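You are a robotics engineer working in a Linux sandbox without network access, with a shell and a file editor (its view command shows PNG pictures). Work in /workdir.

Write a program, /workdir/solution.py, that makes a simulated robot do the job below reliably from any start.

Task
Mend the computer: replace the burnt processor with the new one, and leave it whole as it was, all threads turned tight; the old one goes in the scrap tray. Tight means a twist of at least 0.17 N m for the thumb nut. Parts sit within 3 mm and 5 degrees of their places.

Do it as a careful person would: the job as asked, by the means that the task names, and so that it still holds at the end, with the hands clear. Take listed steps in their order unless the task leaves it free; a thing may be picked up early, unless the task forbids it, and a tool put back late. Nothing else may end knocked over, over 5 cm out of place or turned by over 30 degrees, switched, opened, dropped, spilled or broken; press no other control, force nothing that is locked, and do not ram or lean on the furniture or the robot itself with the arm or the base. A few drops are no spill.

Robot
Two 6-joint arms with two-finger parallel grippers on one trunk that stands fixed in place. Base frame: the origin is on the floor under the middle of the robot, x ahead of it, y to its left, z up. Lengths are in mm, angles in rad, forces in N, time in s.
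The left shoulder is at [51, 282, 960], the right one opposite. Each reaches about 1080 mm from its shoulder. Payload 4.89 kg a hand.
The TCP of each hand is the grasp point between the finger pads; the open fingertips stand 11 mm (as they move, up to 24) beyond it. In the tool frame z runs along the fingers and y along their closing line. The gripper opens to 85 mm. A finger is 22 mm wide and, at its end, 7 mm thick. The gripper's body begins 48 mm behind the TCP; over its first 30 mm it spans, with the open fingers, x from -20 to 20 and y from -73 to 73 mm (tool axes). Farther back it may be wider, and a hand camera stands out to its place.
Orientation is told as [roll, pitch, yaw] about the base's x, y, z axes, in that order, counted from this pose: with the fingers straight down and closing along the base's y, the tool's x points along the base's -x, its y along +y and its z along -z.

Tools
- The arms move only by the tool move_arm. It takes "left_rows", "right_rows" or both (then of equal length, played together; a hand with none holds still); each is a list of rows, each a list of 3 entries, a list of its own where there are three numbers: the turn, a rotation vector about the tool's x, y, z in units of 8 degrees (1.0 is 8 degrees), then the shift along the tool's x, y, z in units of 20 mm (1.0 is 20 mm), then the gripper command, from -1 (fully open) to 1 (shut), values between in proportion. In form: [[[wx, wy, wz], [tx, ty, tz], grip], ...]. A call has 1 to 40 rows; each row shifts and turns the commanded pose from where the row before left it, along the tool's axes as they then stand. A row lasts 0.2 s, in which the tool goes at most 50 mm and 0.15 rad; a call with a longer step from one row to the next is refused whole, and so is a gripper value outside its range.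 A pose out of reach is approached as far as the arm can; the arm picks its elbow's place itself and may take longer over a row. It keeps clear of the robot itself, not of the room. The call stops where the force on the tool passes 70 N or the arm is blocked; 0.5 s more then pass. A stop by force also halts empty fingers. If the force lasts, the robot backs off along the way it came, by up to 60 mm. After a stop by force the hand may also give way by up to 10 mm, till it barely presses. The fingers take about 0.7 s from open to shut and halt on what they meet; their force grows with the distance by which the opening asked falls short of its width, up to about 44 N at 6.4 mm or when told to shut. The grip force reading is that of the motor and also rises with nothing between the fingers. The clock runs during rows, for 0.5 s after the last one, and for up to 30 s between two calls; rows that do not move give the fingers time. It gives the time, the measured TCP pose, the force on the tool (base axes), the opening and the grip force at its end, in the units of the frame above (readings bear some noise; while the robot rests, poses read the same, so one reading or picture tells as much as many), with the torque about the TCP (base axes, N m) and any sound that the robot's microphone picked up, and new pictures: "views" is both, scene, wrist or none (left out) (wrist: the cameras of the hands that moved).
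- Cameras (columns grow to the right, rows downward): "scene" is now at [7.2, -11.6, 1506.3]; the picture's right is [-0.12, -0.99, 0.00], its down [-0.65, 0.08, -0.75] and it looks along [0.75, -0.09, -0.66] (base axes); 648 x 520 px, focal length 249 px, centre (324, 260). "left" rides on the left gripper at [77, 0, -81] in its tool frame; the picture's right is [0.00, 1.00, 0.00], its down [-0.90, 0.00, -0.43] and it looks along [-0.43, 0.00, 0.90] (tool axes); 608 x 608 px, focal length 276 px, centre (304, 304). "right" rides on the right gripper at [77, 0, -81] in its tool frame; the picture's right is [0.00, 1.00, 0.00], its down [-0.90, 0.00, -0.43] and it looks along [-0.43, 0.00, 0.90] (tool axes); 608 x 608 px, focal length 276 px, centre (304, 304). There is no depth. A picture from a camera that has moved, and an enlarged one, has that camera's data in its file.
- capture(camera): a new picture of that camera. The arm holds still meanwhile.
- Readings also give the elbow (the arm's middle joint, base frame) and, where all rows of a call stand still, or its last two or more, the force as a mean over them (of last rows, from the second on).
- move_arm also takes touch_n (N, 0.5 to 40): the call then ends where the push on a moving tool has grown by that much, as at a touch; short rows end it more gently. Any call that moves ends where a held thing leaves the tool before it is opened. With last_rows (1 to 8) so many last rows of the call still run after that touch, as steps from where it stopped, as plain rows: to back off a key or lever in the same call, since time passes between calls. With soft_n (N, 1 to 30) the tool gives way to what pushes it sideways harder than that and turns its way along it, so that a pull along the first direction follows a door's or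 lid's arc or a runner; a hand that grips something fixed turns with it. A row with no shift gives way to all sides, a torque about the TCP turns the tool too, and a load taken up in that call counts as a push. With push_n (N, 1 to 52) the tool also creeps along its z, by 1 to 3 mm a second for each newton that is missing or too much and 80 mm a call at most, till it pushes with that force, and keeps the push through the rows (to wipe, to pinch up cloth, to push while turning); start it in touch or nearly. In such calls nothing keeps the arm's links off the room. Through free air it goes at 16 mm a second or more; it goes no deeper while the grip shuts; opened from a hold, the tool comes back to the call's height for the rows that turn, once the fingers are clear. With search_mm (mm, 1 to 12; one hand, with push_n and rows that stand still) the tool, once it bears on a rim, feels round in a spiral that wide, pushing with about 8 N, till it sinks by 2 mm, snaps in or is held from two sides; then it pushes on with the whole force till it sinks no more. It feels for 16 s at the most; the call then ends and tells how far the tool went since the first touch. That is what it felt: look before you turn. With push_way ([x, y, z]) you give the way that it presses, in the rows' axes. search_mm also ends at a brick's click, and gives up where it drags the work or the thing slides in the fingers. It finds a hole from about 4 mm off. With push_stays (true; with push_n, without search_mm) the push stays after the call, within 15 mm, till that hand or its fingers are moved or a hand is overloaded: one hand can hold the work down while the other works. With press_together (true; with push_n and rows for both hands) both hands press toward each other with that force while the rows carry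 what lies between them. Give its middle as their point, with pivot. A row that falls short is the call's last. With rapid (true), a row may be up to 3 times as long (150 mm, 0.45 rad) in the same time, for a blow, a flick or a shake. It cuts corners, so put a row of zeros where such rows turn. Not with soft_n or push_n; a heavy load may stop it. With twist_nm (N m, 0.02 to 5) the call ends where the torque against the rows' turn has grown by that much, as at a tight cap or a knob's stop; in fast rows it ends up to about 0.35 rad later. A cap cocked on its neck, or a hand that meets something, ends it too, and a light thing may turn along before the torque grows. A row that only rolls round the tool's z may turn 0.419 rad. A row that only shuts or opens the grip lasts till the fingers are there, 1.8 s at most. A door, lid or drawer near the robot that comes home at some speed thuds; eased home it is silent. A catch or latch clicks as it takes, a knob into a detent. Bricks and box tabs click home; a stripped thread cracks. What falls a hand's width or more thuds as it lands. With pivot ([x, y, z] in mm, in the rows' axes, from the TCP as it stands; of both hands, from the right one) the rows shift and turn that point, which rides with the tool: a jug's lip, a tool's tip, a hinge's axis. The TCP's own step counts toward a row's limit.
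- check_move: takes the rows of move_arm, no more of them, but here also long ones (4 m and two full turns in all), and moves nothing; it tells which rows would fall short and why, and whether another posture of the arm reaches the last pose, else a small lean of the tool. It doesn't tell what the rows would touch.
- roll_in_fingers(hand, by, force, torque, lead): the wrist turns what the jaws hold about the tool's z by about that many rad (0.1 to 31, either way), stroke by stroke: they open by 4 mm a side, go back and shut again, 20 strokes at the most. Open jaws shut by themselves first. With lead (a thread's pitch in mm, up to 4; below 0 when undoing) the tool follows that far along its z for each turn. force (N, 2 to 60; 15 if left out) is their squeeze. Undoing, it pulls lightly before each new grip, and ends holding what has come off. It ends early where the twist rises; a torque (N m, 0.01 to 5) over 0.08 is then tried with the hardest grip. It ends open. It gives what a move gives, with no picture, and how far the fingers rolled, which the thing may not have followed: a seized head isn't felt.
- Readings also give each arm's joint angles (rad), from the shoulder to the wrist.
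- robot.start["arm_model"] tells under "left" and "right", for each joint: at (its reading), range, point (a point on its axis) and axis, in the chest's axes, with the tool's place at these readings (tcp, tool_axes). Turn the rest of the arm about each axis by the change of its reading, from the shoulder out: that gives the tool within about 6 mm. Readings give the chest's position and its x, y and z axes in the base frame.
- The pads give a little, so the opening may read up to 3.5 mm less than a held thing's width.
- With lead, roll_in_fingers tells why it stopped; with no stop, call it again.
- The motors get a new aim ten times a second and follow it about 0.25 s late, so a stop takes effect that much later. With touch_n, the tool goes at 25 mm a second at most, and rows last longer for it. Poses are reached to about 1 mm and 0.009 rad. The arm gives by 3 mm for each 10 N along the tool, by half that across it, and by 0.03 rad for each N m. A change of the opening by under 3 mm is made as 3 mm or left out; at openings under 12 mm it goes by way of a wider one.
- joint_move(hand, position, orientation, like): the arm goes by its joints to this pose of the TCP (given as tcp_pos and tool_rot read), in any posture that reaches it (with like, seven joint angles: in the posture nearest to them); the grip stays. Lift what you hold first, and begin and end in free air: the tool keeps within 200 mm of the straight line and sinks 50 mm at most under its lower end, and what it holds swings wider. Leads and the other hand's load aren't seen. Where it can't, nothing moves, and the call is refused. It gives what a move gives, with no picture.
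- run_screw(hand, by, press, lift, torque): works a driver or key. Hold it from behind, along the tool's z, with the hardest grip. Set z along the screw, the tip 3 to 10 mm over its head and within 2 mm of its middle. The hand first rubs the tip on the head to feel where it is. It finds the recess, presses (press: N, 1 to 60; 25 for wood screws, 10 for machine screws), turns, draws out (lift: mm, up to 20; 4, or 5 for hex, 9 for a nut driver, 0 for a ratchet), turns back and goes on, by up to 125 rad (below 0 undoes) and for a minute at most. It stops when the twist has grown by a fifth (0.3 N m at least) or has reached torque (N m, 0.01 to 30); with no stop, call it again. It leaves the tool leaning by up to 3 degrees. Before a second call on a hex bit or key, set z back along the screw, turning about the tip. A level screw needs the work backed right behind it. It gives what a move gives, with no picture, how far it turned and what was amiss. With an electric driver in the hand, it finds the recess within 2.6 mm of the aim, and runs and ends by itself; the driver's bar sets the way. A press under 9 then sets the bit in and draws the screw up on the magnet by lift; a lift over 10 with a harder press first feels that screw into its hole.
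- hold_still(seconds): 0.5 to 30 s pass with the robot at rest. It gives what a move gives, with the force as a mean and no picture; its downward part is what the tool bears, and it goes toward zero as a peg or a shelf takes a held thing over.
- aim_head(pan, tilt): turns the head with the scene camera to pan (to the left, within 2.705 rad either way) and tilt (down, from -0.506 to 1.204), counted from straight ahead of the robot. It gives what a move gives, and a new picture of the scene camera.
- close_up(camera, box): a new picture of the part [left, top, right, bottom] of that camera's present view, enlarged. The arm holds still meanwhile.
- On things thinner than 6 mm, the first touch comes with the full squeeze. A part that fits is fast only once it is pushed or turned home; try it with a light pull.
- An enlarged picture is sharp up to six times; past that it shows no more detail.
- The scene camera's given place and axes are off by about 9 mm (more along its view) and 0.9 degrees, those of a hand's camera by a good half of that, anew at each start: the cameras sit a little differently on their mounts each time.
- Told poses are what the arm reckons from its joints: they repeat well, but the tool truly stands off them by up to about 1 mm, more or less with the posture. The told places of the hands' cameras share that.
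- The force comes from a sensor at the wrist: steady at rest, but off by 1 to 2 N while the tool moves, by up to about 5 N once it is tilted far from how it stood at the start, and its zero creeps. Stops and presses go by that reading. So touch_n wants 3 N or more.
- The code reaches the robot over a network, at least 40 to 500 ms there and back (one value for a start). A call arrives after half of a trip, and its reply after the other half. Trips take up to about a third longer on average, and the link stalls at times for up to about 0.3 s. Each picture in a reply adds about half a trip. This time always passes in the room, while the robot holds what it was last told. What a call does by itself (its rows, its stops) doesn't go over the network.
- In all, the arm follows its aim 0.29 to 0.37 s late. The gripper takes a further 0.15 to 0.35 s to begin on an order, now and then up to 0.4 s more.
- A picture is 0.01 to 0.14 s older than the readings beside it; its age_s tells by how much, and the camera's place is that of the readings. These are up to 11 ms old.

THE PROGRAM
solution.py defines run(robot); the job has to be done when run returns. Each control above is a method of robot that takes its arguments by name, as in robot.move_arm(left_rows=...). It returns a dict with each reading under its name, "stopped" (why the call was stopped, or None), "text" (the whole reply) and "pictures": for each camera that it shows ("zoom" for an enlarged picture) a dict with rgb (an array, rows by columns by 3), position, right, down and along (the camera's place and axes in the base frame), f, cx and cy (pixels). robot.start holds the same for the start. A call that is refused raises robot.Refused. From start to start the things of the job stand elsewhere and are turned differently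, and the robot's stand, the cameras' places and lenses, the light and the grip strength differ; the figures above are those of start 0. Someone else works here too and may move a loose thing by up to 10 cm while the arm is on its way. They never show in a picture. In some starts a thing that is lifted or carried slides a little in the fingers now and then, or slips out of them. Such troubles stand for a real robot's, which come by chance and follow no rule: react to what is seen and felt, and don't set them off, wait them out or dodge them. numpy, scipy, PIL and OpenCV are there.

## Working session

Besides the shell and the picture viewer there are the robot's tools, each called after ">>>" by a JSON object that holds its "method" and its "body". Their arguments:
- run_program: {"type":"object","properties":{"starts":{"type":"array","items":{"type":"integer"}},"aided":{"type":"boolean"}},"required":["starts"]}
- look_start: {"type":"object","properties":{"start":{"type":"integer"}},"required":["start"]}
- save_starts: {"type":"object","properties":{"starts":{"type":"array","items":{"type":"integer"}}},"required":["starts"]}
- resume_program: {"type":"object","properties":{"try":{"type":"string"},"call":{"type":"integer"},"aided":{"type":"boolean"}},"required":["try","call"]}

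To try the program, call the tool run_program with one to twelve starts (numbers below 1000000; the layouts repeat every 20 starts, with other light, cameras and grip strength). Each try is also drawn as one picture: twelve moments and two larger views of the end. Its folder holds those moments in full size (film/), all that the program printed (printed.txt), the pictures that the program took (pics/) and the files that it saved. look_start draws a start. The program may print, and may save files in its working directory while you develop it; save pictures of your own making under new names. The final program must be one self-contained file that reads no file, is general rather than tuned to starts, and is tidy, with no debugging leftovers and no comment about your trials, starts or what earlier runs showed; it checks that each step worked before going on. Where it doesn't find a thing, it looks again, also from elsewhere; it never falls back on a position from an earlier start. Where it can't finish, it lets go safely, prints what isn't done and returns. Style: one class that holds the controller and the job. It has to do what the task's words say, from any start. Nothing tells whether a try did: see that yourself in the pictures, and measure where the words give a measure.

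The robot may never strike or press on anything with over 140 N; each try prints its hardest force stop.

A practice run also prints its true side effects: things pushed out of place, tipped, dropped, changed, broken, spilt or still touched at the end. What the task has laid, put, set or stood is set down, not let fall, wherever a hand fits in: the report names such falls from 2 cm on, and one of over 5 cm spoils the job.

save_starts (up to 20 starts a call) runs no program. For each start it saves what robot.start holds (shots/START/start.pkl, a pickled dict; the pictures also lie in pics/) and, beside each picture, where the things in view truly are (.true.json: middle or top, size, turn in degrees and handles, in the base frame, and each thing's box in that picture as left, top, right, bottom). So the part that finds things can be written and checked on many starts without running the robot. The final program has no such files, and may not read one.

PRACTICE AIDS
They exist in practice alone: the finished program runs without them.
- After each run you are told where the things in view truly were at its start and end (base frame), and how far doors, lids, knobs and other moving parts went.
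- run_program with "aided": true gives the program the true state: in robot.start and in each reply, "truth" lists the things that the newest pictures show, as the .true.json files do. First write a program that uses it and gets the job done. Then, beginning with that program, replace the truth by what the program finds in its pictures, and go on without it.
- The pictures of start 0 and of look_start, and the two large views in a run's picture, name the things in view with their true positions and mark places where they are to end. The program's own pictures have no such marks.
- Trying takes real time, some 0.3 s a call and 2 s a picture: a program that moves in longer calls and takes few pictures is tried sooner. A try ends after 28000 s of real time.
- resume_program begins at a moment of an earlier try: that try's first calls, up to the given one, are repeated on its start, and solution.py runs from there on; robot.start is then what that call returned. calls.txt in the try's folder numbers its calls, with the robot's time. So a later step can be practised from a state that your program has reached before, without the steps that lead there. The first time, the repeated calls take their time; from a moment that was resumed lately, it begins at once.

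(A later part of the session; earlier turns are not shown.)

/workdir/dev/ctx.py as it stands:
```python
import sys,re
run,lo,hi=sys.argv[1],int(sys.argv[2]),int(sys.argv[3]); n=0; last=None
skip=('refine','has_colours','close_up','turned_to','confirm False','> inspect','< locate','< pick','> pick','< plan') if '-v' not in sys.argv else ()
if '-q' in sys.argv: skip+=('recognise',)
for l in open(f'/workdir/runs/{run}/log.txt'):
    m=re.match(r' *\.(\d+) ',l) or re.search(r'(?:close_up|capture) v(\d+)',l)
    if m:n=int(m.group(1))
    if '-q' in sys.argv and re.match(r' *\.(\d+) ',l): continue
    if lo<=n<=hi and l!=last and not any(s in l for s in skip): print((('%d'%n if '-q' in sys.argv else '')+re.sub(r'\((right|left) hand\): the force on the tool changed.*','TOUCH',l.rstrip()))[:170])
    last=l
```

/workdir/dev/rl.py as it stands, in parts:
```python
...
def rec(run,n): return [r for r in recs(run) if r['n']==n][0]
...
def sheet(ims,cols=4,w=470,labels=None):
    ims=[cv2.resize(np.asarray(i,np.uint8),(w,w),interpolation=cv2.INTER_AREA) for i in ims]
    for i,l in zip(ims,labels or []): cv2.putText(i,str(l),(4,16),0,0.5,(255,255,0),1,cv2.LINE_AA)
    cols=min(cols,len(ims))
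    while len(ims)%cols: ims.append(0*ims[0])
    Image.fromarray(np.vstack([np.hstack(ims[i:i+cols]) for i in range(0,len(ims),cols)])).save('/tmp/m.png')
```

>>> {"method": "run_program", "body": {"starts": [20,22,24,25,26,31,32,35,33,34,36,37], "aided": true}}

```text
start 20: the program ran to its end; ended at 1047 s after 451 calls; force stops 0; side effects: none; picture: runs/026_start20/film.png
truly, at the start (base frame, mm): new processor middle [905.0, 50.0, 760.0], turned -90.0 degrees; copper cooler middle [755.0, -120.0, 798.0], turned -90.0 degrees; cooler fan middle [755.0, -120.0, 811.0], turned -90.0 degrees; clamp bar middle [755.0, -120.0, 821.0], turned -90.0 degrees; thumb nut middle [755.0, -78.0, 831.0], turned -90.0 degrees; thumb nut middle [755.0, -162.0, 831.0], turned -90.0 degrees; retro scrap top [915.0, -310.0, 753.0], turned -90.0 degrees
truly, at the end (base frame, mm): new processor middle [905.0, 50.0, 760.0], turned -90.0 degrees; copper cooler middle [699.0, -306.0, 768.0], turned -90.0 degrees; cooler fan middle [699.0, 70.0, 755.0], turned -90.0 degrees; clamp bar middle [804.0, 39.0, 752.0], turned -90.0 degrees; thumb nut middle [744.0, 9.0, 756.0], turned 179.0 degrees; thumb nut middle [684.0, 9.0, 756.0], turned -175.0 degrees; burnt processor middle [914.0, -310.0, 756.0], turned 90.0 degrees; retro scrap top [915.0, -310.0, 753.0], turned -90.0 degrees
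The burnt processor has slipped out of the fingers.
The burnt processor has slipped out of the fingers.
Stopped: the burnt processor could not be put in the tray
Not done: scrap the burnt processor; read the mark of the socket; fit the new processor; put back the cooler; put back the fan; put back the clamp bar; put back the first nut; put back the second nut; tighten the first nut; tighten the second nut; see that the burnt processor is still in the tray

start 22: the program ran to its end; ended at 1293 s after 646 calls; force stops 0; side effects: none; picture: runs/026_start22/film.png
truly, at the start (base frame, mm): new processor middle [905.0, 150.0, 760.0], turned -90.0 degrees; copper cooler middle [755.0, -20.0, 798.0], turned -90.0 degrees; cooler fan middle [755.0, -20.0, 811.0], turned -90.0 degrees; clamp bar middle [755.0, -20.0, 821.0], turned -90.0 degrees; thumb nut middle [755.0, 22.0, 831.0], turned -90.0 degrees; thumb nut middle [755.0, -62.0, 831.0], turned -90.0 degrees; retro scrap top [915.0, -210.0, 753.0], turned -90.0 degrees
truly, at the end (base frame, mm): new processor middle [755.0, -20.0, 776.0], turned -90.0 degrees; copper cooler middle [756.0, -20.0, 798.0], turned -90.0 degrees; cooler fan middle [756.0, -20.0, 811.0], turned -90.0 degrees; clamp bar middle [755.0, -20.0, 821.0], turned -90.0 degrees; thumb nut middle [755.0, 22.0, 831.0], turned -171.0 degrees; thumb nut middle [755.0, -62.0, 831.0], turned 158.0 degrees; burnt processor middle [914.0, -210.0, 756.0], turned 1.0 degrees; retro scrap top [915.0, -210.0, 753.0], turned -90.0 degrees
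The fan has slipped out of the fingers.
Looking for the fan.
Looking for the fan.
Looking for the clamp bar.
The second nut has slipped out of the fingers.

start 24: the program ran to its end; ended at 2946 s after 744 calls; force stops 0; side effects: retro nut0 on the floor; picture: runs/026_start24/film.png
truly, at the start (base frame, mm): new processor middle [955.0, 200.0, 760.0], turned -90.0 degrees; copper cooler middle [805.0, 30.0, 798.0], turned -90.0 degrees; cooler fan middle [805.0, 30.0, 811.0], turned -90.0 degrees; clamp bar middle [805.0, 30.0, 821.0], turned -90.0 degrees; thumb nut middle [805.0, -12.0, 831.0], turned -90.0 degrees; retro scrap top [965.0, -160.0, 753.0], turned -90.0 degrees
truly, at the end (base frame, mm): new processor middle [955.0, 200.0, 760.0], turned -90.0 degrees; copper cooler middle [805.0, 30.0, 798.0], turned -90.0 degrees; cooler fan middle [805.0, 30.0, 811.0], turned -90.0 degrees; clamp bar middle [805.0, 30.0, 821.0], turned -90.0 degrees; thumb nut middle [15.0, -360.0, 12.0], turned 137.0 degrees; thumb nut middle [735.0, -125.0, 756.0], turned 174.0 degrees; retro scrap top [965.0, -160.0, 753.0], turned -90.0 degrees
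The first nut has slipped out of the fingers.
Looking for the first nut.
Looking for the first nut.
Looking for the first nut.
Stopped: the first nut is out of reach
Not done: take off the first nut; take off the clamp bar; take off the fan; take off the cooler; scrap the burnt processor; read the mark of the socket; fit the new processor; put back the cooler; put back the fan; put back the clamp bar; put back the first nut; put back the second nut; tighten the first nut; tighten the second nut; see that the burnt processor is still in the tray

start 25: the program ran to its end; ended at 2996 s after 872 calls; force stops 0; side effects: retro nut1 on the floor; picture: runs/026_start25/film.png
truly, at the start (base frame, mm): new processor middle [905.0, 250.0, 760.0], turned -90.0 degrees; copper cooler middle [755.0, 80.0, 798.0], turned -90.0 degrees; cooler fan middle [755.0, 80.0, 811.0], turned -90.0 degrees; clamp bar middle [755.0, 80.0, 821.0], turned -90.0 degrees; thumb nut middle [755.0, 122.0, 831.0], turned -90.0 degrees; thumb nut middle [755.0, 38.0, 831.0], turned -90.0 degrees; retro scrap top [915.0, -110.0, 753.0], turned -90.0 degrees
truly, at the end (base frame, mm): copper cooler middle [755.0, 80.0, 798.0], turned -90.0 degrees; cooler fan middle [755.0, 80.0, 811.0], turned -90.0 degrees; clamp bar middle [755.0, 81.0, 821.0], turned -90.0 degrees; thumb nut middle [755.0, 123.0, 831.0], turned -5.0 degrees; burnt processor middle [916.0, -109.0, 756.0], turned -180.0 degrees; retro scrap top [915.0, -110.0, 753.0], turned -90.0 degrees
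The second nut has slipped out of the fingers.
Looking for the second nut.
Looking for the second nut.
Looking for the second nut.
Stopped: the second nut is out of reach
Not done: put back the second nut; tighten the first nut; tighten the second nut; see that the burnt processor is still in the tray

start 26: the program ran to its end; ended at 1239 s after 539 calls; force stops 0; side effects: none; picture: runs/026_start26/film.png
truly, at the start (base frame, mm): new processor middle [905.0, 150.0, 760.0], turned -90.0 degrees; copper cooler middle [755.0, -20.0, 798.0], turned -90.0 degrees; cooler fan middle [755.0, -20.0, 811.0], turned -90.0 degrees; clamp bar middle [755.0, -20.0, 821.0], turned -90.0 degrees; thumb nut middle [755.0, 22.0, 831.0], turned -90.0 degrees; thumb nut middle [755.0, -62.0, 831.0], turned -90.0 degrees; retro scrap top [915.0, -210.0, 753.0], turned -90.0 degrees; teal t-shirt middle [1052.0, 420.0, 751.0], its own corners (two of the hem, then the upper outer ends) [[895.0, 374.0, 749.0], [895.0, 466.0, 750.0], [997.0, 520.0, 750.0], [997.0, 319.0, 750.0]], the middle of its top edge [869.0, 420.0, 742.0], 28% lying open
truly, at the end (base frame, mm): new processor middle [905.0, 150.0, 760.0], turned -90.0 degrees; copper cooler middle [700.0, 200.0, 768.0], turned -90.0 degrees; cooler fan middle [702.0, -178.0, 755.0], turned -89.0 degrees; clamp bar middle [804.0, 139.0, 752.0], turned -90.0 degrees; thumb nut middle [746.0, 110.0, 756.0], turned -145.0 degrees; thumb nut middle [685.0, 110.0, 756.0], turned -147.0 degrees; burnt processor middle [863.0, -148.0, 762.0], turned -168.0 degrees; retro scrap top [915.0, -210.0, 753.0], turned -90.0 degrees
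The second nut has slipped out of the fingers.
The burnt processor has slipped out of the fingers.
Looking for the burnt processor.
Looking for the burnt processor.
Stopped: the burnt processor could not be put in the tray
Not done: scrap the burnt processor; read the mark of the socket; fit the new processor; put back the cooler; put back the fan; put back the clamp bar; put back the first nut; put back the second nut; tighten the first nut; tighten the second nut; see that the burnt processor is still in the tray

start 31: the program ran to its end; ended at 1061 s after 549 calls; force stops 0; side effects: none; picture: runs/026_start31/film.png
truly, at the start (base frame, mm): new processor middle [955.0, 200.0, 760.0], turned -90.0 degrees; copper cooler middle [805.0, 30.0, 798.0], turned -90.0 degrees; cooler fan middle [805.0, 30.0, 811.0], turned -90.0 degrees; clamp bar middle [805.0, 30.0, 821.0], turned -90.0 degrees; thumb nut middle [805.0, 72.0, 831.0], turned -90.0 degrees; thumb nut middle [805.0, -12.0, 831.0], turned -90.0 degrees; retro scrap top [965.0, -160.0, 753.0], turned -90.0 degrees
truly, at the end (base frame, mm): new processor middle [805.0, 30.0, 776.0], turned -90.0 degrees; copper cooler middle [804.0, 30.0, 798.0], turned -90.0 degrees; cooler fan middle [804.0, 31.0, 811.0], turned -90.0 degrees; clamp bar middle [805.0, 30.0, 821.0], turned -90.0 degrees; thumb nut middle [805.0, 72.0, 831.0], turned -35.0 degrees; thumb nut middle [805.0, -12.0, 831.0], turned -36.0 degrees; burnt processor middle [965.0, -160.0, 756.0], turned -179.0 degrees; retro scrap top [965.0, -160.0, 753.0], turned -90.0 degrees

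start 32: the program ran to its end; ended at 1667 s after 809 calls; force stops 0; side effects: none; picture: runs/026_start32/film.png
truly, at the start (base frame, mm): new processor middle [905.0, 100.0, 760.0], turned -90.0 degrees; copper cooler middle [755.0, -70.0, 798.0], turned -90.0 degrees; cooler fan middle [755.0, -70.0, 811.0], turned -90.0 degrees; clamp bar middle [755.0, -70.0, 821.0], turned -90.0 degrees; thumb nut middle [755.0, -28.0, 831.0], turned -90.0 degrees; thumb nut middle [755.0, -112.0, 831.0], turned -90.0 degrees; retro scrap top [915.0, -260.0, 753.0], turned -90.0 degrees; computer mainboard middle [780.0, -80.0, 791.0], turned -90.0 degrees; scrap tray middle [915.0, -260.0, 760.0], turned -90.0 degrees; computer work board middle [815.0, -70.0, 748.0], turned -90.0 degrees
truly, at the end (base frame, mm): new processor middle [754.0, -70.0, 776.0], turned -90.0 degrees; copper cooler middle [755.0, -70.0, 798.0], turned -90.0 degrees; cooler fan middle [754.0, -70.0, 811.0], turned -90.0 degrees; clamp bar middle [754.0, -69.0, 821.0], turned -90.0 degrees; thumb nut middle [754.0, -27.0, 831.0], turned 48.0 degrees; thumb nut middle [754.0, -111.0, 831.0], turned 49.0 degrees; burnt processor middle [916.0, -266.0, 756.0], turned -178.0 degrees; retro scrap top [916.0, -266.0, 753.0], turned -88.0 degrees
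The burnt processor has slipped out of the fingers.
Looking for the burnt processor.
The new processor has slipped out of the fingers.
The new processor has slipped out of the fingers.
The first nut has slipped out of the fingers.

start 35: the program ran to its end; ended at 1366 s after 608 calls; force stops 0; side effects: none; picture: runs/026_start35/film.png
truly, at the start (base frame, mm): new processor middle [905.0, 50.0, 760.0], turned -90.0 degrees; copper cooler middle [755.0, -120.0, 798.0], turned -90.0 degrees; cooler fan middle [755.0, -120.0, 811.0], turned -90.0 degrees; clamp bar middle [755.0, -120.0, 821.0], turned -90.0 degrees; thumb nut middle [755.0, -78.0, 831.0], turned -90.0 degrees; thumb nut middle [755.0, -162.0, 831.0], turned -90.0 degrees; retro scrap top [915.0, -310.0, 753.0], turned -90.0 degrees; computer mainboard middle [780.0, -130.0, 791.0], turned -90.0 degrees; scrap tray middle [915.0, -310.0, 760.0], turned -90.0 degrees; computer work board middle [815.0, -120.0, 748.0], turned -90.0 degrees
truly, at the end (base frame, mm): new processor middle [755.0, -120.0, 776.0], turned -90.0 degrees; copper cooler middle [756.0, -120.0, 798.0], turned -90.0 degrees; cooler fan middle [755.0, -121.0, 811.0], turned -90.0 degrees; clamp bar middle [755.0, -120.0, 821.0], turned 90.0 degrees; thumb nut middle [756.0, -78.0, 831.0], turned -128.0 degrees; thumb nut middle [756.0, -162.0, 831.0], turned -134.0 degrees; burnt processor middle [916.0, -310.0, 756.0], turned 180.0 degrees; retro scrap top [915.0, -310.0, 753.0], turned -90.0 degrees
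The clamp bar has slipped out of the fingers.
The fan has slipped out of the fingers.
Looking for the fan.
The new processor has slipped out of the fingers.

start 33: the program ran to its end; ended at 1415 s after 671 calls; force stops 0; side effects: none; picture: runs/026_start33/film.png
truly, at the start (base frame, mm): new processor middle [905.0, 150.0, 760.0], turned -90.0 degrees; copper cooler middle [755.0, -20.0, 798.0], turned -90.0 degrees; cooler fan middle [755.0, -20.0, 811.0], turned -90.0 degrees; clamp bar middle [755.0, -20.0, 821.0], turned -90.0 degrees; thumb nut middle [755.0, 22.0, 831.0], turned -90.0 degrees; thumb nut middle [755.0, -62.0, 831.0], turned -90.0 degrees; retro scrap top [915.0, -210.0, 753.0], turned -90.0 degrees; scrap tray middle [915.0, -210.0, 760.0], turned -90.0 degrees; computer mainboard middle [780.0, -30.0, 791.0], turned -90.0 degrees
truly, at the end (base frame, mm): new processor middle [754.0, -20.0, 776.0], turned -90.0 degrees; copper cooler middle [754.0, -20.0, 798.0], turned -90.0 degrees; cooler fan middle [754.0, -21.0, 811.0], turned 90.0 degrees; clamp bar middle [754.0, -20.0, 821.0], turned -90.0 degrees; thumb nut middle [754.0, 22.0, 831.0], turned -38.0 degrees; thumb nut middle [754.0, -62.0, 831.0], turned -176.0 degrees; burnt processor middle [915.0, -209.0, 756.0], turned 0.0 degrees; retro scrap top [915.0, -210.0, 753.0], turned -90.0 degrees
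The fan has slipped out of the fingers.
The new processor has slipped out of the fingers.
Looking for the new processor.
The cooler has slipped out of the fingers.
Looking for the cooler.

start 34: the program ran to its end; ended at 1259 s after 596 calls; force stops 0; side effects: none; picture: runs/026_start34/film.png
truly, at the start (base frame, mm): new processor middle [905.0, 200.0, 760.0], turned -90.0 degrees; copper cooler middle [755.0, 30.0, 798.0], turned -90.0 degrees; cooler fan middle [755.0, 30.0, 811.0], turned -90.0 degrees; clamp bar middle [755.0, 30.0, 821.0], turned -90.0 degrees; thumb nut middle [755.0, 72.0, 831.0], turned -90.0 degrees; thumb nut middle [755.0, -12.0, 831.0], turned -90.0 degrees; retro scrap top [915.0, -160.0, 753.0], turned -90.0 degrees; computer mainboard middle [780.0, 20.0, 791.0], turned -90.0 degrees; computer work board middle [815.0, 30.0, 748.0], turned -90.0 degrees
truly, at the end (base frame, mm): copper cooler middle [754.0, 30.0, 798.0], turned -90.0 degrees; cooler fan middle [753.0, 31.0, 811.0], turned -90.0 degrees; clamp bar middle [754.0, 30.0, 821.0], turned -90.0 degrees; thumb nut middle [754.0, 72.0, 831.0], turned -123.0 degrees; thumb nut middle [754.0, -12.0, 831.0], turned 16.0 degrees; burnt processor middle [915.0, -159.0, 756.0], turned 0.0 degrees; retro scrap top [915.0, -160.0, 753.0], turned -90.0 degrees
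Looking for the clamp bar.
The second nut has slipped out of the fingers.
Looking for the second nut.

start 36: the program ran to its end; ended at 1126 s after 448 calls; force stops 0; side effects: none; picture: runs/026_start36/film.png
truly, at the start (base frame, mm): new processor middle [905.0, 50.0, 760.0], turned -90.0 degrees; copper cooler middle [755.0, -120.0, 798.0], turned -90.0 degrees; cooler fan middle [755.0, -120.0, 811.0], turned -90.0 degrees; clamp bar middle [755.0, -120.0, 821.0], turned -90.0 degrees; thumb nut middle [755.0, -78.0, 831.0], turned -90.0 degrees; thumb nut middle [755.0, -162.0, 831.0], turned -90.0 degrees; retro scrap top [915.0, -310.0, 753.0], turned -90.0 degrees; computer mainboard middle [780.0, -130.0, 791.0], turned -90.0 degrees; computer work board middle [815.0, -120.0, 748.0], turned -90.0 degrees; scrap tray middle [915.0, -310.0, 760.0], turned -90.0 degrees
truly, at the end (base frame, mm): new processor middle [905.0, 50.0, 760.0], turned -90.0 degrees; copper cooler middle [699.0, -306.0, 768.0], turned -90.0 degrees; cooler fan middle [700.0, 68.0, 755.0], turned -90.0 degrees; clamp bar middle [805.0, 40.0, 752.0], turned -90.0 degrees; thumb nut middle [744.0, 10.0, 756.0], turned 177.0 degrees; thumb nut middle [684.0, 9.0, 756.0], turned -177.0 degrees; burnt processor middle [805.0, -155.0, 771.0], turned 87.0 degrees; retro scrap top [915.0, -310.0, 753.0], turned -90.0 degrees
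The burnt processor has slipped out of the fingers.
Looking for the burnt processor.
Stopped: the burnt processor could not be put in the tray
Not done: scrap the burnt processor; read the mark of the socket; fit the new processor; put back the cooler; put back the fan; put back the clamp bar; put back the first nut; put back the second nut; tighten the first nut; tighten the second nut; see that the burnt processor is still in the tray

start 37: the program ran to its end; ended at 1050 s after 595 calls; force stops 0; side effects: none; picture: runs/026_start37/film.png
truly, at the start (base frame, mm): new processor middle [905.0, 150.0, 760.0], turned -90.0 degrees; copper cooler middle [755.0, -20.0, 798.0], turned -90.0 degrees; cooler fan middle [755.0, -20.0, 811.0], turned -90.0 degrees; clamp bar middle [755.0, -20.0, 821.0], turned -90.0 degrees; thumb nut middle [755.0, 22.0, 831.0], turned -90.0 degrees; thumb nut middle [755.0, -62.0, 831.0], turned -90.0 degrees; retro scrap top [915.0, -210.0, 753.0], turned -90.0 degrees
truly, at the end (base frame, mm): new processor middle [754.0, -20.0, 776.0], turned -90.0 degrees; copper cooler middle [755.0, -20.0, 798.0], turned -90.0 degrees; cooler fan middle [755.0, -20.0, 811.0], turned -90.0 degrees; clamp bar middle [754.0, -20.0, 821.0], turned -90.0 degrees; thumb nut middle [755.0, 22.0, 831.0], turned -81.0 degrees; thumb nut middle [754.0, -62.0, 831.0], turned -173.0 degrees; burnt processor middle [915.0, -211.0, 756.0], turned 180.0 degrees; retro scrap top [915.0, -210.0, 753.0], turned -90.0 degrees
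```

```bash
cd /workdir; python3 dev/ctx.py 026_start20 244 330 -q | grep -v "recognise" | cut -c1-200 | head -70
```

```text
244  ## TEST DROP burnt processor row 5
247  ## The burnt processor has slipped out of the fingers.
248 < hover False
248< into_tray None
248> locate scrap tray
253  < confirm True tray[100.2 -189.8 0.0 y0.1 l0.0,0.0]TRUE[99.6 -190.0 0..22 y0 t0]
253 < inspect True tray[100.2 -189.8 0.0 y0.1 l0.0,0.0]TRUE[99.6 -190.0 0..22 y0 t0]
253> locate burnt processor
257  < confirm True chip_over[-22.0 -37.2 20.9 y64.0 l4.0,14.5]TRUE[-22.4 -38.0 15..31 y154 t166]
257 < inspect True chip_over[-22.0 -37.2 20.9 y64.0 l4.0,14.5]TRUE[-22.4 -38.0 15..31 y154 t166]
257 > grip burnt processor right [0.0 6.7 24.3 y-90.0 l-17.2,0.0] None
260 < grip False
260> locate scrap tray
265  < confirm True tray[100.2 -190.0 0.0 y0.1 l0.0,0.0]TRUE[99.6 -190.0 0..22 y0 t0]
265 < inspect True tray[100.2 -190.0 0.0 y0.1 l0.0,0.0]TRUE[99.6 -190.0 0..22 y0 t0]
265> locate burnt processor
269  < confirm True chip_over[-22.4 -37.1 19.6 y64.0 l4.9,12.8]TRUE[-22.4 -38.0 15..31 y154 t166]
269 < inspect True chip_over[-22.4 -37.1 19.6 y64.0 l4.9,12.8]TRUE[-22.4 -38.0 15..31 y154 t166]
269 > grip burnt processor right [0.0 6.7 24.3 y-90.0 l-17.2,0.0] None
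272  < confirm True chip_over[-22.3 -37.0 20.2 y64.0 l6.6,13.0]TRUE[-22.4 -38.0 15..31 y154 t166]
274  < lower 17.90 at [-23.0 -38.0 63.4 y-26.0 l-1.8,-2.7] goal [-22.6 -37.0 45.5 y-26.1 l-1.0,-2.5]
274 < grip False
274> locate scrap tray
279  < confirm True tray[100.3 -189.7 0.0 y0.1 l0.0,0.0]TRUE[99.6 -190.0 0..22 y0 t0]
279 < inspect True tray[100.3 -189.7 0.0 y0.1 l0.0,0.0]TRUE[99.6 -190.0 0..22 y0 t0]
279> locate burnt processor
283  < confirm True chip_over[-22.3 -37.1 20.5 y64.0 l4.0,14.1]TRUE[-22.4 -38.0 15..31 y154 t166]
283 < inspect True chip_over[-22.3 -37.1 20.5 y64.0 l4.0,14.1]TRUE[-22.4 -38.0 15..31 y154 t166]
283 > grip burnt processor right [0.0 6.7 24.3 y-90.0 l-17.2,0.0] None
286  < confirm True chip_over[-22.2 -37.0 20.4 y63.6 l6.2,13.2]TRUE[-22.4 -38.0 15..31 y154 t166]
288  < lower 17.44 at [-22.0 -37.3 63.1 y-26.3 l-1.9,-1.8] goal [-22.5 -36.7 45.6 y-26.4 l-1.4,-2.2]
288 < grip False
288> locate scrap tray
293  < confirm True tray[100.1 -189.7 0.0 y0.1 l0.0,0.0]TRUE[99.6 -190.0 0..22 y0 t0]
293 < inspect True tray[100.1 -189.7 0.0 y0.1 l0.0,0.0]TRUE[99.6 -190.0 0..22 y0 t0]
293> locate burnt processor
297  < confirm True chip_over[-22.3 -36.9 20.5 y63.7 l7.9,15.4]TRUE[-22.4 -38.0 15..31 y154 t166]
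297 < inspect True chip_over[-22.3 -36.9 20.5 y63.7 l7.9,15.4]TRUE[-22.4 -38.0 15..31 y154 t166]
297> neighbours burnt processor
297< neighbours ()
297> locate burnt processor
301  < confirm True chip_over[-22.2 -36.9 20.4 y63.7 l7.3,15.2]TRUE[-22.4 -38.0 15..31 y154 t166]
301 < inspect True chip_over[-22.2 -36.9 20.4 y63.7 l7.3,15.2]TRUE[-22.4 -38.0 15..31 y154 t166]
301 > grip burnt processor right [0.0 6.7 24.3 y-90.0 l-17.2,0.0] None
304  < confirm True chip_over[-22.2 -36.9 21.3 y63.7 l7.7,15.5]TRUE[-22.4 -38.0 15..31 y154 t166]
306  < lower 16.22 at [-21.1 -37.0 62.8 y-26.0 l0.0,0.4] goal [-21.4 -37.3 46.5 y-26.3 l0.0,0.1]
306 < grip False
306> locate scrap tray
311  < confirm True tray[100.1 -189.7 0.0 y0.1 l0.0,0.0]TRUE[99.6 -190.0 0..22 y0 t0]
311 < inspect True tray[100.1 -189.7 0.0 y0.1 l0.0,0.0]TRUE[99.6 -190.0 0..22 y0 t0]
311> locate burnt processor
315  < confirm True chip_over[-22.4 -36.9 20.8 y63.6 l8.4,16.0]TRUE[-22.4 -38.0 15..31 y154 t166]
315 < inspect True chip_over[-22.4 -36.9 20.8 y63.6 l8.4,16.0]TRUE[-22.4 -38.0 15..31 y154 t166]
315 > grip burnt processor right [0.0 6.7 24.3 y-90.0 l-17.2,0.0] None
318  < confirm True chip_over[-22.3 -37.1 21.0 y63.6 l7.4,15.4]TRUE[-22.4 -38.0 15..31 y154 t166]
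320  < lower 17.44 at [-20.8 -37.7 63.7 y-26.4 l-0.2,0.2] goal [-21.5 -37.3 46.2 y-26.4 l-0.2,0.0]
320 < grip False
320> locate scrap tray
325  < confirm True tray[100.4 -189.9 0.0 y0.1 l0.0,0.0]TRUE[99.6 -190.0 0..22 y0 t0]
325 < inspect True tray[100.4 -189.9 0.0 y0.1 l0.0,0.0]TRUE[99.6 -190.0 0..22 y0 t0]
325> locate burnt processor
329  < confirm True chip_over[-22.5 -37.1 21.7 y63.6 l8.8,16.7]TRUE[-22.4 -38.0 15..31 y154 t166]
329 < inspect True chip_over[-22.5 -37.1 21.7 y63.6 l8.8,16.7]TRUE[-22.4 -38.0 15..31 y154 t166]
329> neighbours burnt processor
329< neighbours ()
329> drag burnt processor
```

```bash
cd /workdir; python3 dev/ctx.py 026_start36 244 450 -q | grep -v "recognise\|scrap tray\|tray\[\|capture" | cut -c1-170 | head -90
```

```text
244 < grip True hold [-0.2 0.0 -19.5 y-89.9 l-0.0,0.0]
245> into_tray
245 > hover [100.5 -189.5 4.0 y-89.9 l0.0,0.0] 34.00
246  ## TEST DROP burnt processor row 8
249  ## The burnt processor has slipped out of the fingers.
250 < hover False
250< into_tray None
255> locate burnt processor
259  < confirm True chip[82.2 -138.1 21.7 y168.4 l84.1,-1.1]
259 < inspect True chip[82.2 -138.1 21.7 y168.4 l84.1,-1.1]
259 > grip burnt processor right [-0.0 -17.7 20.0 y-90.0 l51.6,-0.0] None
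262 < grip False
267> locate burnt processor
277 < inspect False chip[82.2 -138.1 21.7 y168.4 l84.1,-1.1]
277 ## Looking for the burnt processor.
277 > search burnt processor gen 2.94 (0)
288  < inspect False chip[82.2 -138.1 21.7 y168.4 l84.1,-1.1]TRUE[-5.4 -43.0 15..31 y178 t166]
296   < confirm True chip_over[-3.9 -42.2 20.4 y177.7 l-1.8,-14.9]TRUE[-5.4 -43.0 15..31 y178 t166]
296  < inspect True chip_over[-3.9 -42.2 20.4 y177.7 l-1.8,-14.9]TRUE[-5.4 -43.0 15..31 y178 t166]
296 < search True
296 > grip burnt processor right [-6.7 0.0 24.3 y180.0 l-0.0,-17.2] None
299  < confirm True chip_over[-3.9 -42.3 20.2 y177.9 l-0.0,-13.0]TRUE[-5.4 -43.0 15..31 y178 t166]
301  < lower 20.05 at [-2.9 -43.0 65.4 y-2.2 l0.7,4.1] goal [-2.8 -42.5 45.4 y-2.1 l0.6,4.2]
301 < grip False
306> locate burnt processor
310  < confirm True chip_over[-3.8 -42.3 19.9 y177.8 l-1.0,-14.8]TRUE[-5.4 -43.0 15..31 y178 t166]
310 < inspect True chip_over[-3.8 -42.3 19.9 y177.8 l-1.0,-14.8]TRUE[-5.4 -43.0 15..31 y178 t166]
310 > grip burnt processor right [-6.7 0.0 24.3 y180.0 l-0.0,-17.2] None
313  < confirm True chip_over[-3.8 -42.3 20.0 y177.8 l-0.0,-14.4]TRUE[-5.4 -43.0 15..31 y178 t166]
315  < lower 19.80 at [-3.4 -42.4 65.0 y-2.6 l0.6,2.9] goal [-3.5 -42.6 45.2 y-2.1 l0.6,2.7]
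315 < grip False
320> locate burnt processor
324  < confirm True chip_over[-4.0 -42.4 21.1 y177.6 l-1.6,-15.3]TRUE[-5.4 -43.0 15..31 y178 t166]
324 < inspect True chip_over[-4.0 -42.4 21.1 y177.6 l-1.6,-15.3]TRUE[-5.4 -43.0 15..31 y178 t166]
324> neighbours burnt processor
324< neighbours ()
324> locate burnt processor
328  < confirm True chip_over[-3.9 -42.1 20.8 y177.8 l1.3,-14.5]TRUE[-5.4 -43.0 15..31 y178 t166]
328 < inspect True chip_over[-3.9 -42.1 20.8 y177.8 l1.3,-14.5]TRUE[-5.4 -43.0 15..31 y178 t166]
328 > grip burnt processor right [0.0 0.0 22.1 y90.0 l0.0,0.0] None
330 < grip False
335> locate burnt processor
339  < confirm True chip_over[-3.9 -42.4 20.8 y177.7 l-1.4,-14.5]TRUE[-5.4 -43.0 15..31 y178 t166]
339 < inspect True chip_over[-3.9 -42.4 20.8 y177.7 l-1.4,-14.5]TRUE[-5.4 -43.0 15..31 y178 t166]
339 > grip burnt processor right [-3.4 0.0 23.5 y180.0 l-0.0,-8.6] None
342  < confirm True chip_over[-3.9 -42.3 20.5 y177.7 l-0.4,-12.7]TRUE[-5.4 -43.0 15..31 y178 t166]
344  < lower 20.84 at [-5.7 -41.5 65.0 y-2.4 l-0.4,-4.2] goal [-5.8 -42.3 44.2 y-2.3 l-0.1,-4.1]
344 < grip False
349> locate burnt processor
353  < confirm True chip_over[-3.9 -42.4 20.7 y177.6 l-0.3,-14.6]TRUE[-5.4 -43.0 15..31 y178 t166]
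353 < inspect True chip_over[-3.9 -42.4 20.7 y177.6 l-0.3,-14.6]TRUE[-5.4 -43.0 15..31 y178 t166]
353> neighbours burnt processor
353< neighbours ()
353> drag burnt processor
358 < lower 10.81 at [-5.7 -42.0 50.2 y89.9 l-0.1,0.2] goal [-4.6 -42.3 39.4 y90.0 l0.0,0.0]
361< drag None
361> locate burnt processor
366  < confirm True chip_over[-6.7 -38.7 19.9 y177.8 l-0.4,-12.0]TRUE[-8.4 -39.0 15..30 y178 t168]
366 < inspect True chip_over[-6.7 -38.7 19.9 y177.8 l-0.4,-12.0]TRUE[-8.4 -39.0 15..30 y178 t168]
366 > grip burnt processor right [0.0 0.0 22.1 y-90.0 l0.0,0.0] None
368 < grip False
373> locate burnt processor
377  < confirm True chip_over[-6.7 -38.8 19.8 y177.6 l0.9,-12.7]TRUE[-8.4 -39.0 15..30 y178 t168]
377 < inspect True chip_over[-6.7 -38.8 19.8 y177.6 l0.9,-12.7]TRUE[-8.4 -39.0 15..30 y178 t168]
377 > grip burnt processor right [0.0 0.0 22.1 y-90.0 l0.0,0.0] None
379 < grip False
384> locate burnt processor
388  < confirm True chip_over[-6.8 -38.6 19.9 y177.4 l-0.3,-12.5]TRUE[-8.4 -39.0 15..30 y178 t168]
388 < inspect True chip_over[-6.8 -38.6 19.9 y177.4 l-0.3,-12.5]TRUE[-8.4 -39.0 15..30 y178 t168]
388 > grip burnt processor right [-3.4 0.0 23.5 y180.0 l-0.0,-8.6] None
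391  < confirm True chip_over[-6.8 -38.7 19.9 y177.6 l0.4,-11.5]TRUE[-8.4 -39.0 15..30 y178 t168]
393  < lower 15.63 at [-9.1 -38.3 59.2 y-2.3 l0.6,-3.0] goal [-8.2 -39.0 43.6 y-2.4 l0.8,-2.9]
393 < grip False
398> locate burnt processor
402  < confirm True chip_over[-6.6 -38.6 19.9 y177.6 l-0.6,-11.9]TRUE[-8.4 -39.0 15..30 y178 t168]
402 < inspect True chip_over[-6.6 -38.6 19.9 y177.6 l-0.6,-11.9]TRUE[-8.4 -39.0 15..30 y178 t168]
402> neighbours burnt processor
402< neighbours ()
402> drag burnt processor
407 < lower 10.42 at [-6.7 -38.3 50.0 y45.1 l0.1,0.1] goal [-7.3 -38.5 39.6 y45.0 l0.0,0.0]
410< drag None
410> locate burnt processor
415  < confirm True chip_over[-9.5 -35.2 19.3 y177.3 l1.2,-10.6]TRUE[-10.4 -35.0 15..29 y177 t169]
415 < inspect True chip_over[-9.5 -35.2 19.3 y177.3 l1.2,-10.6]TRUE[-10.4 -35.0 15..29 y177 t169]
415 > grip burnt processor right [0.0 0.0 22.1 y90.0 l0.0,0.0] None
417 < grip False
422> locate burnt processor
426  < confirm True chip_over[-9.3 -35.0 18.6 y177.5 l-0.6,-10.6]TRUE[-10.4 -35.0 15..29 y177 t169]
426 < inspect True chip_over[-9.3 -35.0 18.6 y177.5 l-0.6,-10.6]TRUE[-10.4 -35.0 15..29 y177 t169]
426 > grip burnt processor right [-3.4 0.0 23.5 y180.0 l-0.0,-8.6] None
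```

```bash
cd /workdir; python3 dev/ctx.py 026_start20 330 460 -q | grep -v "recognise\|scrap tray\|tray\[\|capture\|confirm" | cut -c1-150 | head -70; python3 dev/ctx.py 026_start26 262 560 -q | grep -v "recognise\|scrap tray\|capture\|confirm" | cut -c1-150 | head -110
```

```text
334 < lower 13.18 at [-22.2 -37.4 52.2 y-90.2 l-0.0,0.1] goal [-21.6 -37.5 39.0 y-90.0 l0.0,0.0]
337< drag None
337> locate burnt processor
342 < inspect True chip_over[-38.5 -43.4 20.4 y57.7 l8.5,14.9]TRUE[-38.4 -44.0 15..31 y148 t166]
342 > grip burnt processor right [0.0 6.7 24.3 y-90.0 l-17.2,0.0] None
347  < lower 15.53 at [-37.3 -43.5 61.7 y-32.1 l-0.7,-0.0] goal [-38.0 -44.0 46.1 y-32.3 l-0.3,-0.0]
347 < grip False
352> locate burnt processor
356 < inspect True chip_over[-38.7 -43.5 20.7 y57.8 l7.9,14.8]TRUE[-38.4 -44.0 15..31 y148 t166]
356 > grip burnt processor right [0.0 6.7 24.3 y-90.0 l-17.2,0.0] None
362  < lower 11.57 at [-37.4 -43.2 57.8 y-31.9 l-1.2,0.3] goal [-37.9 -43.4 46.2 y-32.0 l-1.3,0.2]
362 < grip False
367> locate burnt processor
371 < inspect True chip_over[-38.7 -43.5 20.8 y57.7 l9.8,14.7]TRUE[-38.4 -44.0 15..31 y148 t166]
371 > grip burnt processor right [0.0 6.7 24.3 y-90.0 l-17.2,0.0] None
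376  < lower 15.59 at [-38.6 -43.4 61.6 y-32.4 l-0.6,-0.2] goal [-38.1 -43.9 46.0 y-32.2 l-0.4,-0.4]
376 < grip False
381> locate burnt processor
385 < inspect True chip_over[-38.7 -43.6 21.1 y57.8 l8.0,15.0]TRUE[-38.4 -44.0 15..31 y148 t166]
385> neighbours burnt processor
385< neighbours ()
385> drag burnt processor
390 < lower 12.91 at [-37.5 -43.7 51.7 y90.0 l-0.1,0.1] goal [-37.9 -44.1 38.8 y90.0 l0.0,0.0]
393< drag None
393> locate burnt processor
398 < inspect True chip_over[-35.7 -36.4 21.0 y59.4 l7.2,15.8]TRUE[-35.4 -37.0 15..31 y149 t165]
398 > grip burnt processor right [-3.4 0.0 23.5 y0.0 l0.0,-8.6] None
404  < lower 6.17 at [-30.8 -42.6 50.1 y58.7 l13.1,10.7] goal [-31.3 -41.8 43.9 y58.7 l13.3,10.6]
404 < grip False
409> locate burnt processor
413 < inspect True chip_over[-35.3 -36.4 20.5 y59.2 l7.4,15.2]TRUE[-35.4 -37.0 15..31 y149 t165]
413 > grip burnt processor right [0.0 6.7 24.3 y-90.0 l-17.2,0.0] None
418  < lower 0.16 at [-34.2 -37.1 46.4 y-30.5 l-0.8,0.6] goal [-34.5 -36.6 46.2 y-30.7 l-0.6,0.4]
419 < grip True hold [-1.3 0.0 -25.4 y89.9 l0.3,17.1]
420> into_tray
420 > hover [100.2 -189.9 4.0 y90.1 l0.0,0.0] 34.00
422  ## The burnt processor has slipped out of the fingers.
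423 < hover False
423< into_tray None
428> locate burnt processor
432 < inspect True chip_over[-35.4 -38.5 20.3 y63.1 l8.6,14.2]TRUE[-35.4 -39.0 15..31 y153 t166]
432 > grip burnt processor right [0.0 6.7 24.3 y-90.0 l-17.2,0.0] None
437  < lower 0.25 at [-35.0 -38.9 45.9 y-26.7 l-0.1,-0.7] goal [-35.0 -38.9 45.6 y-26.8 l-0.1,-0.6]
438 < grip True hold [-0.8 0.0 -25.7 y89.7 l0.1,17.3]
439> into_tray
439 > hover [100.0 -189.9 4.0 y90.1 l0.0,0.0] 34.00
443  < check_hold None hold [0.2 0.1 -27.8 y89.8 l0.4,12.2] at [102.0 -189.6 36.9 y90.3 l0.3,-5.4]TRUE[99.6 -190.0 37..46 y180 t177]
445  < check_hold None hold [0.2 0.1 -27.8 y89.9 l0.4,12.2] at [99.7 -189.9 38.6 y90.4 l-0.2,-0.0]TRUE[97.6 -190.0 39..47 y180 t178]
445 < hover True
446 > touch_down [100.0 -189.9 4.0 y90.1 l0.0,0.0]
448  < lower 3.23 at [94.4 -189.6 30.4 y-0.0 l-0.5,-12.3] goal [93.9 -189.8 27.2 y0.1 l-0.4,-12.2]
448 < touch_down -0.77
449< into_tray None
449## Stopped: the burnt processor could not be put in the tray
449Traceback (most recent call last):
449  File "solution.py", line 1542, in run
449    action(*arguments)
449    ~~~~~~^^^^^^^^^^^^
449  File "solution.py", line 1450, in scrap
449    raise RuntimeError('the burnt processor could not be put in the tray')
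449RuntimeError: the burnt processor could not be put in the tray
449
449## Not done: scrap the burnt processor; read the mark of the socket; fit the new processor; put back the cooler; put back the fan; put back the cla
451END t 1047.3 wall 1821.1349868774414
264  < lower -0.47 at [-59.3 -0.3 43.6 y89.9 l0.0,-0.1] goal [-59.5 -0.1 44.1 y90.0 l0.0,0.0]
265 < grip True hold [0.2 0.0 -19.7 y-90.1 l0.1,0.0]
266> into_tray
266 > hover [100.3 -189.8 4.0 y-90.0 l0.0,0.0] 34.00
267  ## TEST DROP burnt processor row 10
270  ## The burnt processor has slipped out of the fingers.
271 < hover False
271< into_tray None
276 < inspect True tray[100.7 -189.7 0.0 y0.0 l0.0,0.0]TRUE[99.6 -190.0 0..22 y0 t0]
276> locate burnt processor
286 < inspect False chip[73.1 -158.1 48.7 y-75.0 l0.0,-0.3]TRUE[47.6 -128.0 -2..29 y-79 t138]
286 ## Looking for the burnt processor.
286 > search burnt processor gen -1.31 (0)
309  < inspect False chip[73.1 -158.1 48.7 y-75.0 l0.0,-0.3]TRUE[47.6 -128.0 -2..29 y-79 t138]
318  < inspect True chip[-158.0 -105.2 -1.1 y-92.1 l-0.3,72.5]TRUE[47.6 -128.0 -2..29 y-79 t138]
318 < search True
318 > grip burnt processor right [-0.0 -17.7 20.0 y90.0 l51.6,-0.0] None
323  < lower 1.41 at [-145.7 -104.2 25.1 y-1.0 l-2.7,20.8] goal [-144.7 -103.7 23.6 y-1.1 l-2.6,20.8]
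325 < grip False
330 < inspect True tray[100.4 -189.7 0.0 y0.1 l0.0,0.0]TRUE[99.6 -190.0 0..22 y0 t0]
330> locate burnt processor
339 < inspect True chip_over[-153.1 -99.0 -6.9 y-89.6 l-0.0,-72.1]TRUE[47.6 -128.0 -2..29 y-79 t138]
339 > grip burnt processor right [0.0 21.1 17.9 y90.0 l-68.8,0.0] None
343 < grip False
348 < inspect True tray[100.3 -189.8 0.0 y0.1 l0.0,0.0]TRUE[99.6 -190.0 0..22 y0 t0]
348> locate burnt processor
358 < inspect True chip[-158.0 -160.0 -0.6 y-87.1 l0.3,79.5]TRUE[47.6 -128.0 -2..29 y-79 t138]
358 > grip burnt processor right [-0.0 -17.7 20.0 y90.0 l51.6,-0.0] None
364  < lower 9.95 at [-141.7 -159.6 29.9 y0.1 l0.0,27.8] goal [-141.7 -159.9 20.0 y0.2 l0.2,27.5]
364 < grip False
369 < inspect True tray[100.4 -189.7 0.0 y-0.0 l0.0,0.0]TRUE[99.6 -190.0 0..22 y0 t0]
369> locate burnt processor
375 < inspect True chip[-69.1 -70.2 18.7 y-90.2 l-62.4,-0.0]TRUE[47.6 -128.0 -2..29 y-79 t138]
375> neighbours burnt processor
375< neighbours ()
375> locate burnt processor
384 < inspect True chip_over[-17.4 -81.7 36.1 y90.5 l69.3,-0.1]TRUE[47.6 -128.0 -2..29 y-79 t138]
384 > grip burnt processor right [19.6 0.0 20.3 y0.0 l0.0,60.2] None
388 < grip False
393 < inspect True tray[100.7 -189.9 0.0 y0.1 l0.0,0.0]TRUE[99.6 -190.0 0..22 y0 t0]
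393> locate burnt processor
403 < inspect False chip_over[-17.4 -81.7 36.1 y90.5 l69.3,-0.1]TRUE[47.6 -128.0 -2..29 y-79 t138]
403 ## Looking for the burnt processor.
403 > search burnt processor gen 1.58 (0)
418  < inspect True chip[-53.2 4.3 16.0 y88.4 l0.0,0.0]
418 < search True
418> neighbours burnt processor
418< neighbours ()
418> locate burnt processor
422 < inspect True chip[-66.7 3.1 16.0 y89.8 l0.0,0.0]
422 > grip burnt processor right [0.0 0.0 19.9 y0.0 l0.0,0.0] None
428  < lower 11.98 at [-66.4 3.2 48.5 y89.9 l-0.2,-0.3] goal [-67.0 3.2 36.5 y90.0 l0.0,0.0]
428 < grip False
433 < inspect True tray[100.6 -190.0 0.0 y0.1 l0.0,0.0]TRUE[99.6 -190.0 0..22 y0 t0]
433> locate burnt processor
437 < inspect True chip[-53.6 -4.9 17.3 y90.3 l0.0,0.0]
437 > grip burnt processor right [0.0 0.0 19.9 y180.0 l0.0,0.0] None
443  < lower 9.23 at [-53.1 -5.2 48.4 y-90.0 l-0.2,0.1] goal [-53.7 -4.2 39.2 y-89.9 l0.0,0.0]
443 < grip False
448 < inspect True tray[100.5 -189.8 -0.0 y0.1 l0.0,0.0]TRUE[99.6 -190.0 0..22 y0 t0]
448> locate burnt processor
452 < inspect True chip[-66.1 3.0 16.0 y89.0 l0.0,0.0]
452> neighbours burnt processor
452< neighbours ()
452> drag burnt processor
457 < lower 8.43 at [-66.8 2.7 48.3 y-44.9 l-0.0,0.2] goal [-66.1 3.0 39.9 y-45.0 l0.0,0.0]
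460< drag None
460> locate burnt processor
465 < inspect True chip[-53.6 3.0 16.0 y90.5 l0.0,0.0]TRUE[47.6 -128.0 -2..29 y-78 t138]
465 > grip burnt processor right [0.0 0.0 19.9 y0.0 l0.0,0.0] None
470  < lower 12.63 at [-52.8 3.5 48.5 y90.5 l0.1,-0.0] goal [-53.6 3.3 35.9 y90.3 l0.0,0.0]
470 < grip False
475 < inspect True tray[100.6 -190.1 0.0 y0.1 l0.0,0.0]TRUE[99.6 -190.0 0..22 y0 t0]
475> locate burnt processor
479 < inspect True chip[-53.7 -4.9 17.6 y90.2 l0.0,0.0]
479 > grip burnt processor right [0.0 0.0 19.9 y180.0 l0.0,0.0] None
485  < lower 10.35 at [-53.8 -5.1 48.5 y-89.7 l-0.0,-0.0] goal [-53.7 -4.9 38.2 y-89.7 l0.0,0.0]
485 < grip False
490 < inspect True tray[100.7 -189.8 0.0 y0.1 l0.0,0.0]TRUE[99.6 -190.0 0..22 y0 t0]
490> locate burnt processor
494 < inspect True chip[-53.0 -1.7 10.4 y90.4 l-8.4,-0.0]
494 > grip burnt processor right [-3.4 0.0 21.3 y0.0 l0.0,-8.6] None
498  < lower 18.41 at [-52.3 -4.9 50.1 y90.2 l8.3,-0.3] goal [-52.5 -5.3 31.7 y90.4 l8.6,0.1]
498 < grip False
503 < inspect True tray[100.6 -190.0 0.0 y0.1 l0.0,0.0]TRUE[99.6 -190.0 0..22 y0 t0]
503> locate burnt processor
507 < inspect True chip[-65.5 -7.2 18.1 y90.0 l-13.5,-0.6]
507> neighbours burnt processor
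507< neighbours ()
507> drag burnt processor
513 < lower 11.25 at [-65.3 -6.9 48.4 y-45.2 l-0.2,-0.2] goal [-65.5 -6.5 37.2 y-45.0 l0.0,0.0]
516< drag None
516> locate burnt processor
521 < inspect True chip[-53.0 3.4 16.0 y90.5 l0.0,0.0]
521 > grip burnt processor right [0.0 0.0 19.9 y0.0 l0.0,0.0] None
526  < lower 12.63 at [-52.7 3.7 48.5 y90.5 l-0.1,0.1] goal [-53.1 3.6 35.9 y90.2 l0.0,0.0]
526 < grip False
531 < inspect True tray[100.8 -190.0 0.0 y0.1 l0.0,0.0]TRUE[99.6 -190.0 0..22 y0 t0]
531> locate burnt processor
535 < inspect True chip[-53.9 4.2 19.8 y90.0 l3.0,3.3]
535 > grip burnt processor right [0.0 3.4 21.3 y-90.0 l-8.6,0.0] None
537 < grip False
537## Stopped: the burnt processor could not be put in the tray
537Traceback (most recent call last):
537  File "solution.py", line 1542, in run
537    action(*arguments)
537    ~~~~~~^^^^^^^^^^^^
537  File "solution.py", line 1450, in scrap
537    raise RuntimeError('the burnt processor could not be put in the tray')
537RuntimeError: the burnt processor could not be put in the tray
```

```bash
cd /workdir; python3 - <<'E'
exec(open('/workdir/dev/rl.py').read())
a=[rec('026_start20',n) for n in (255,257,272)]+[rec('026_start36',n) for n in (257,259,308,310,313)]
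sheet([np.array(Image.open(r['file']).convert('RGB')) for r in a],4,400,[r['run'][-2:]+' '+str(r['n']) for r in a])
E
```

```text
(no output)
```

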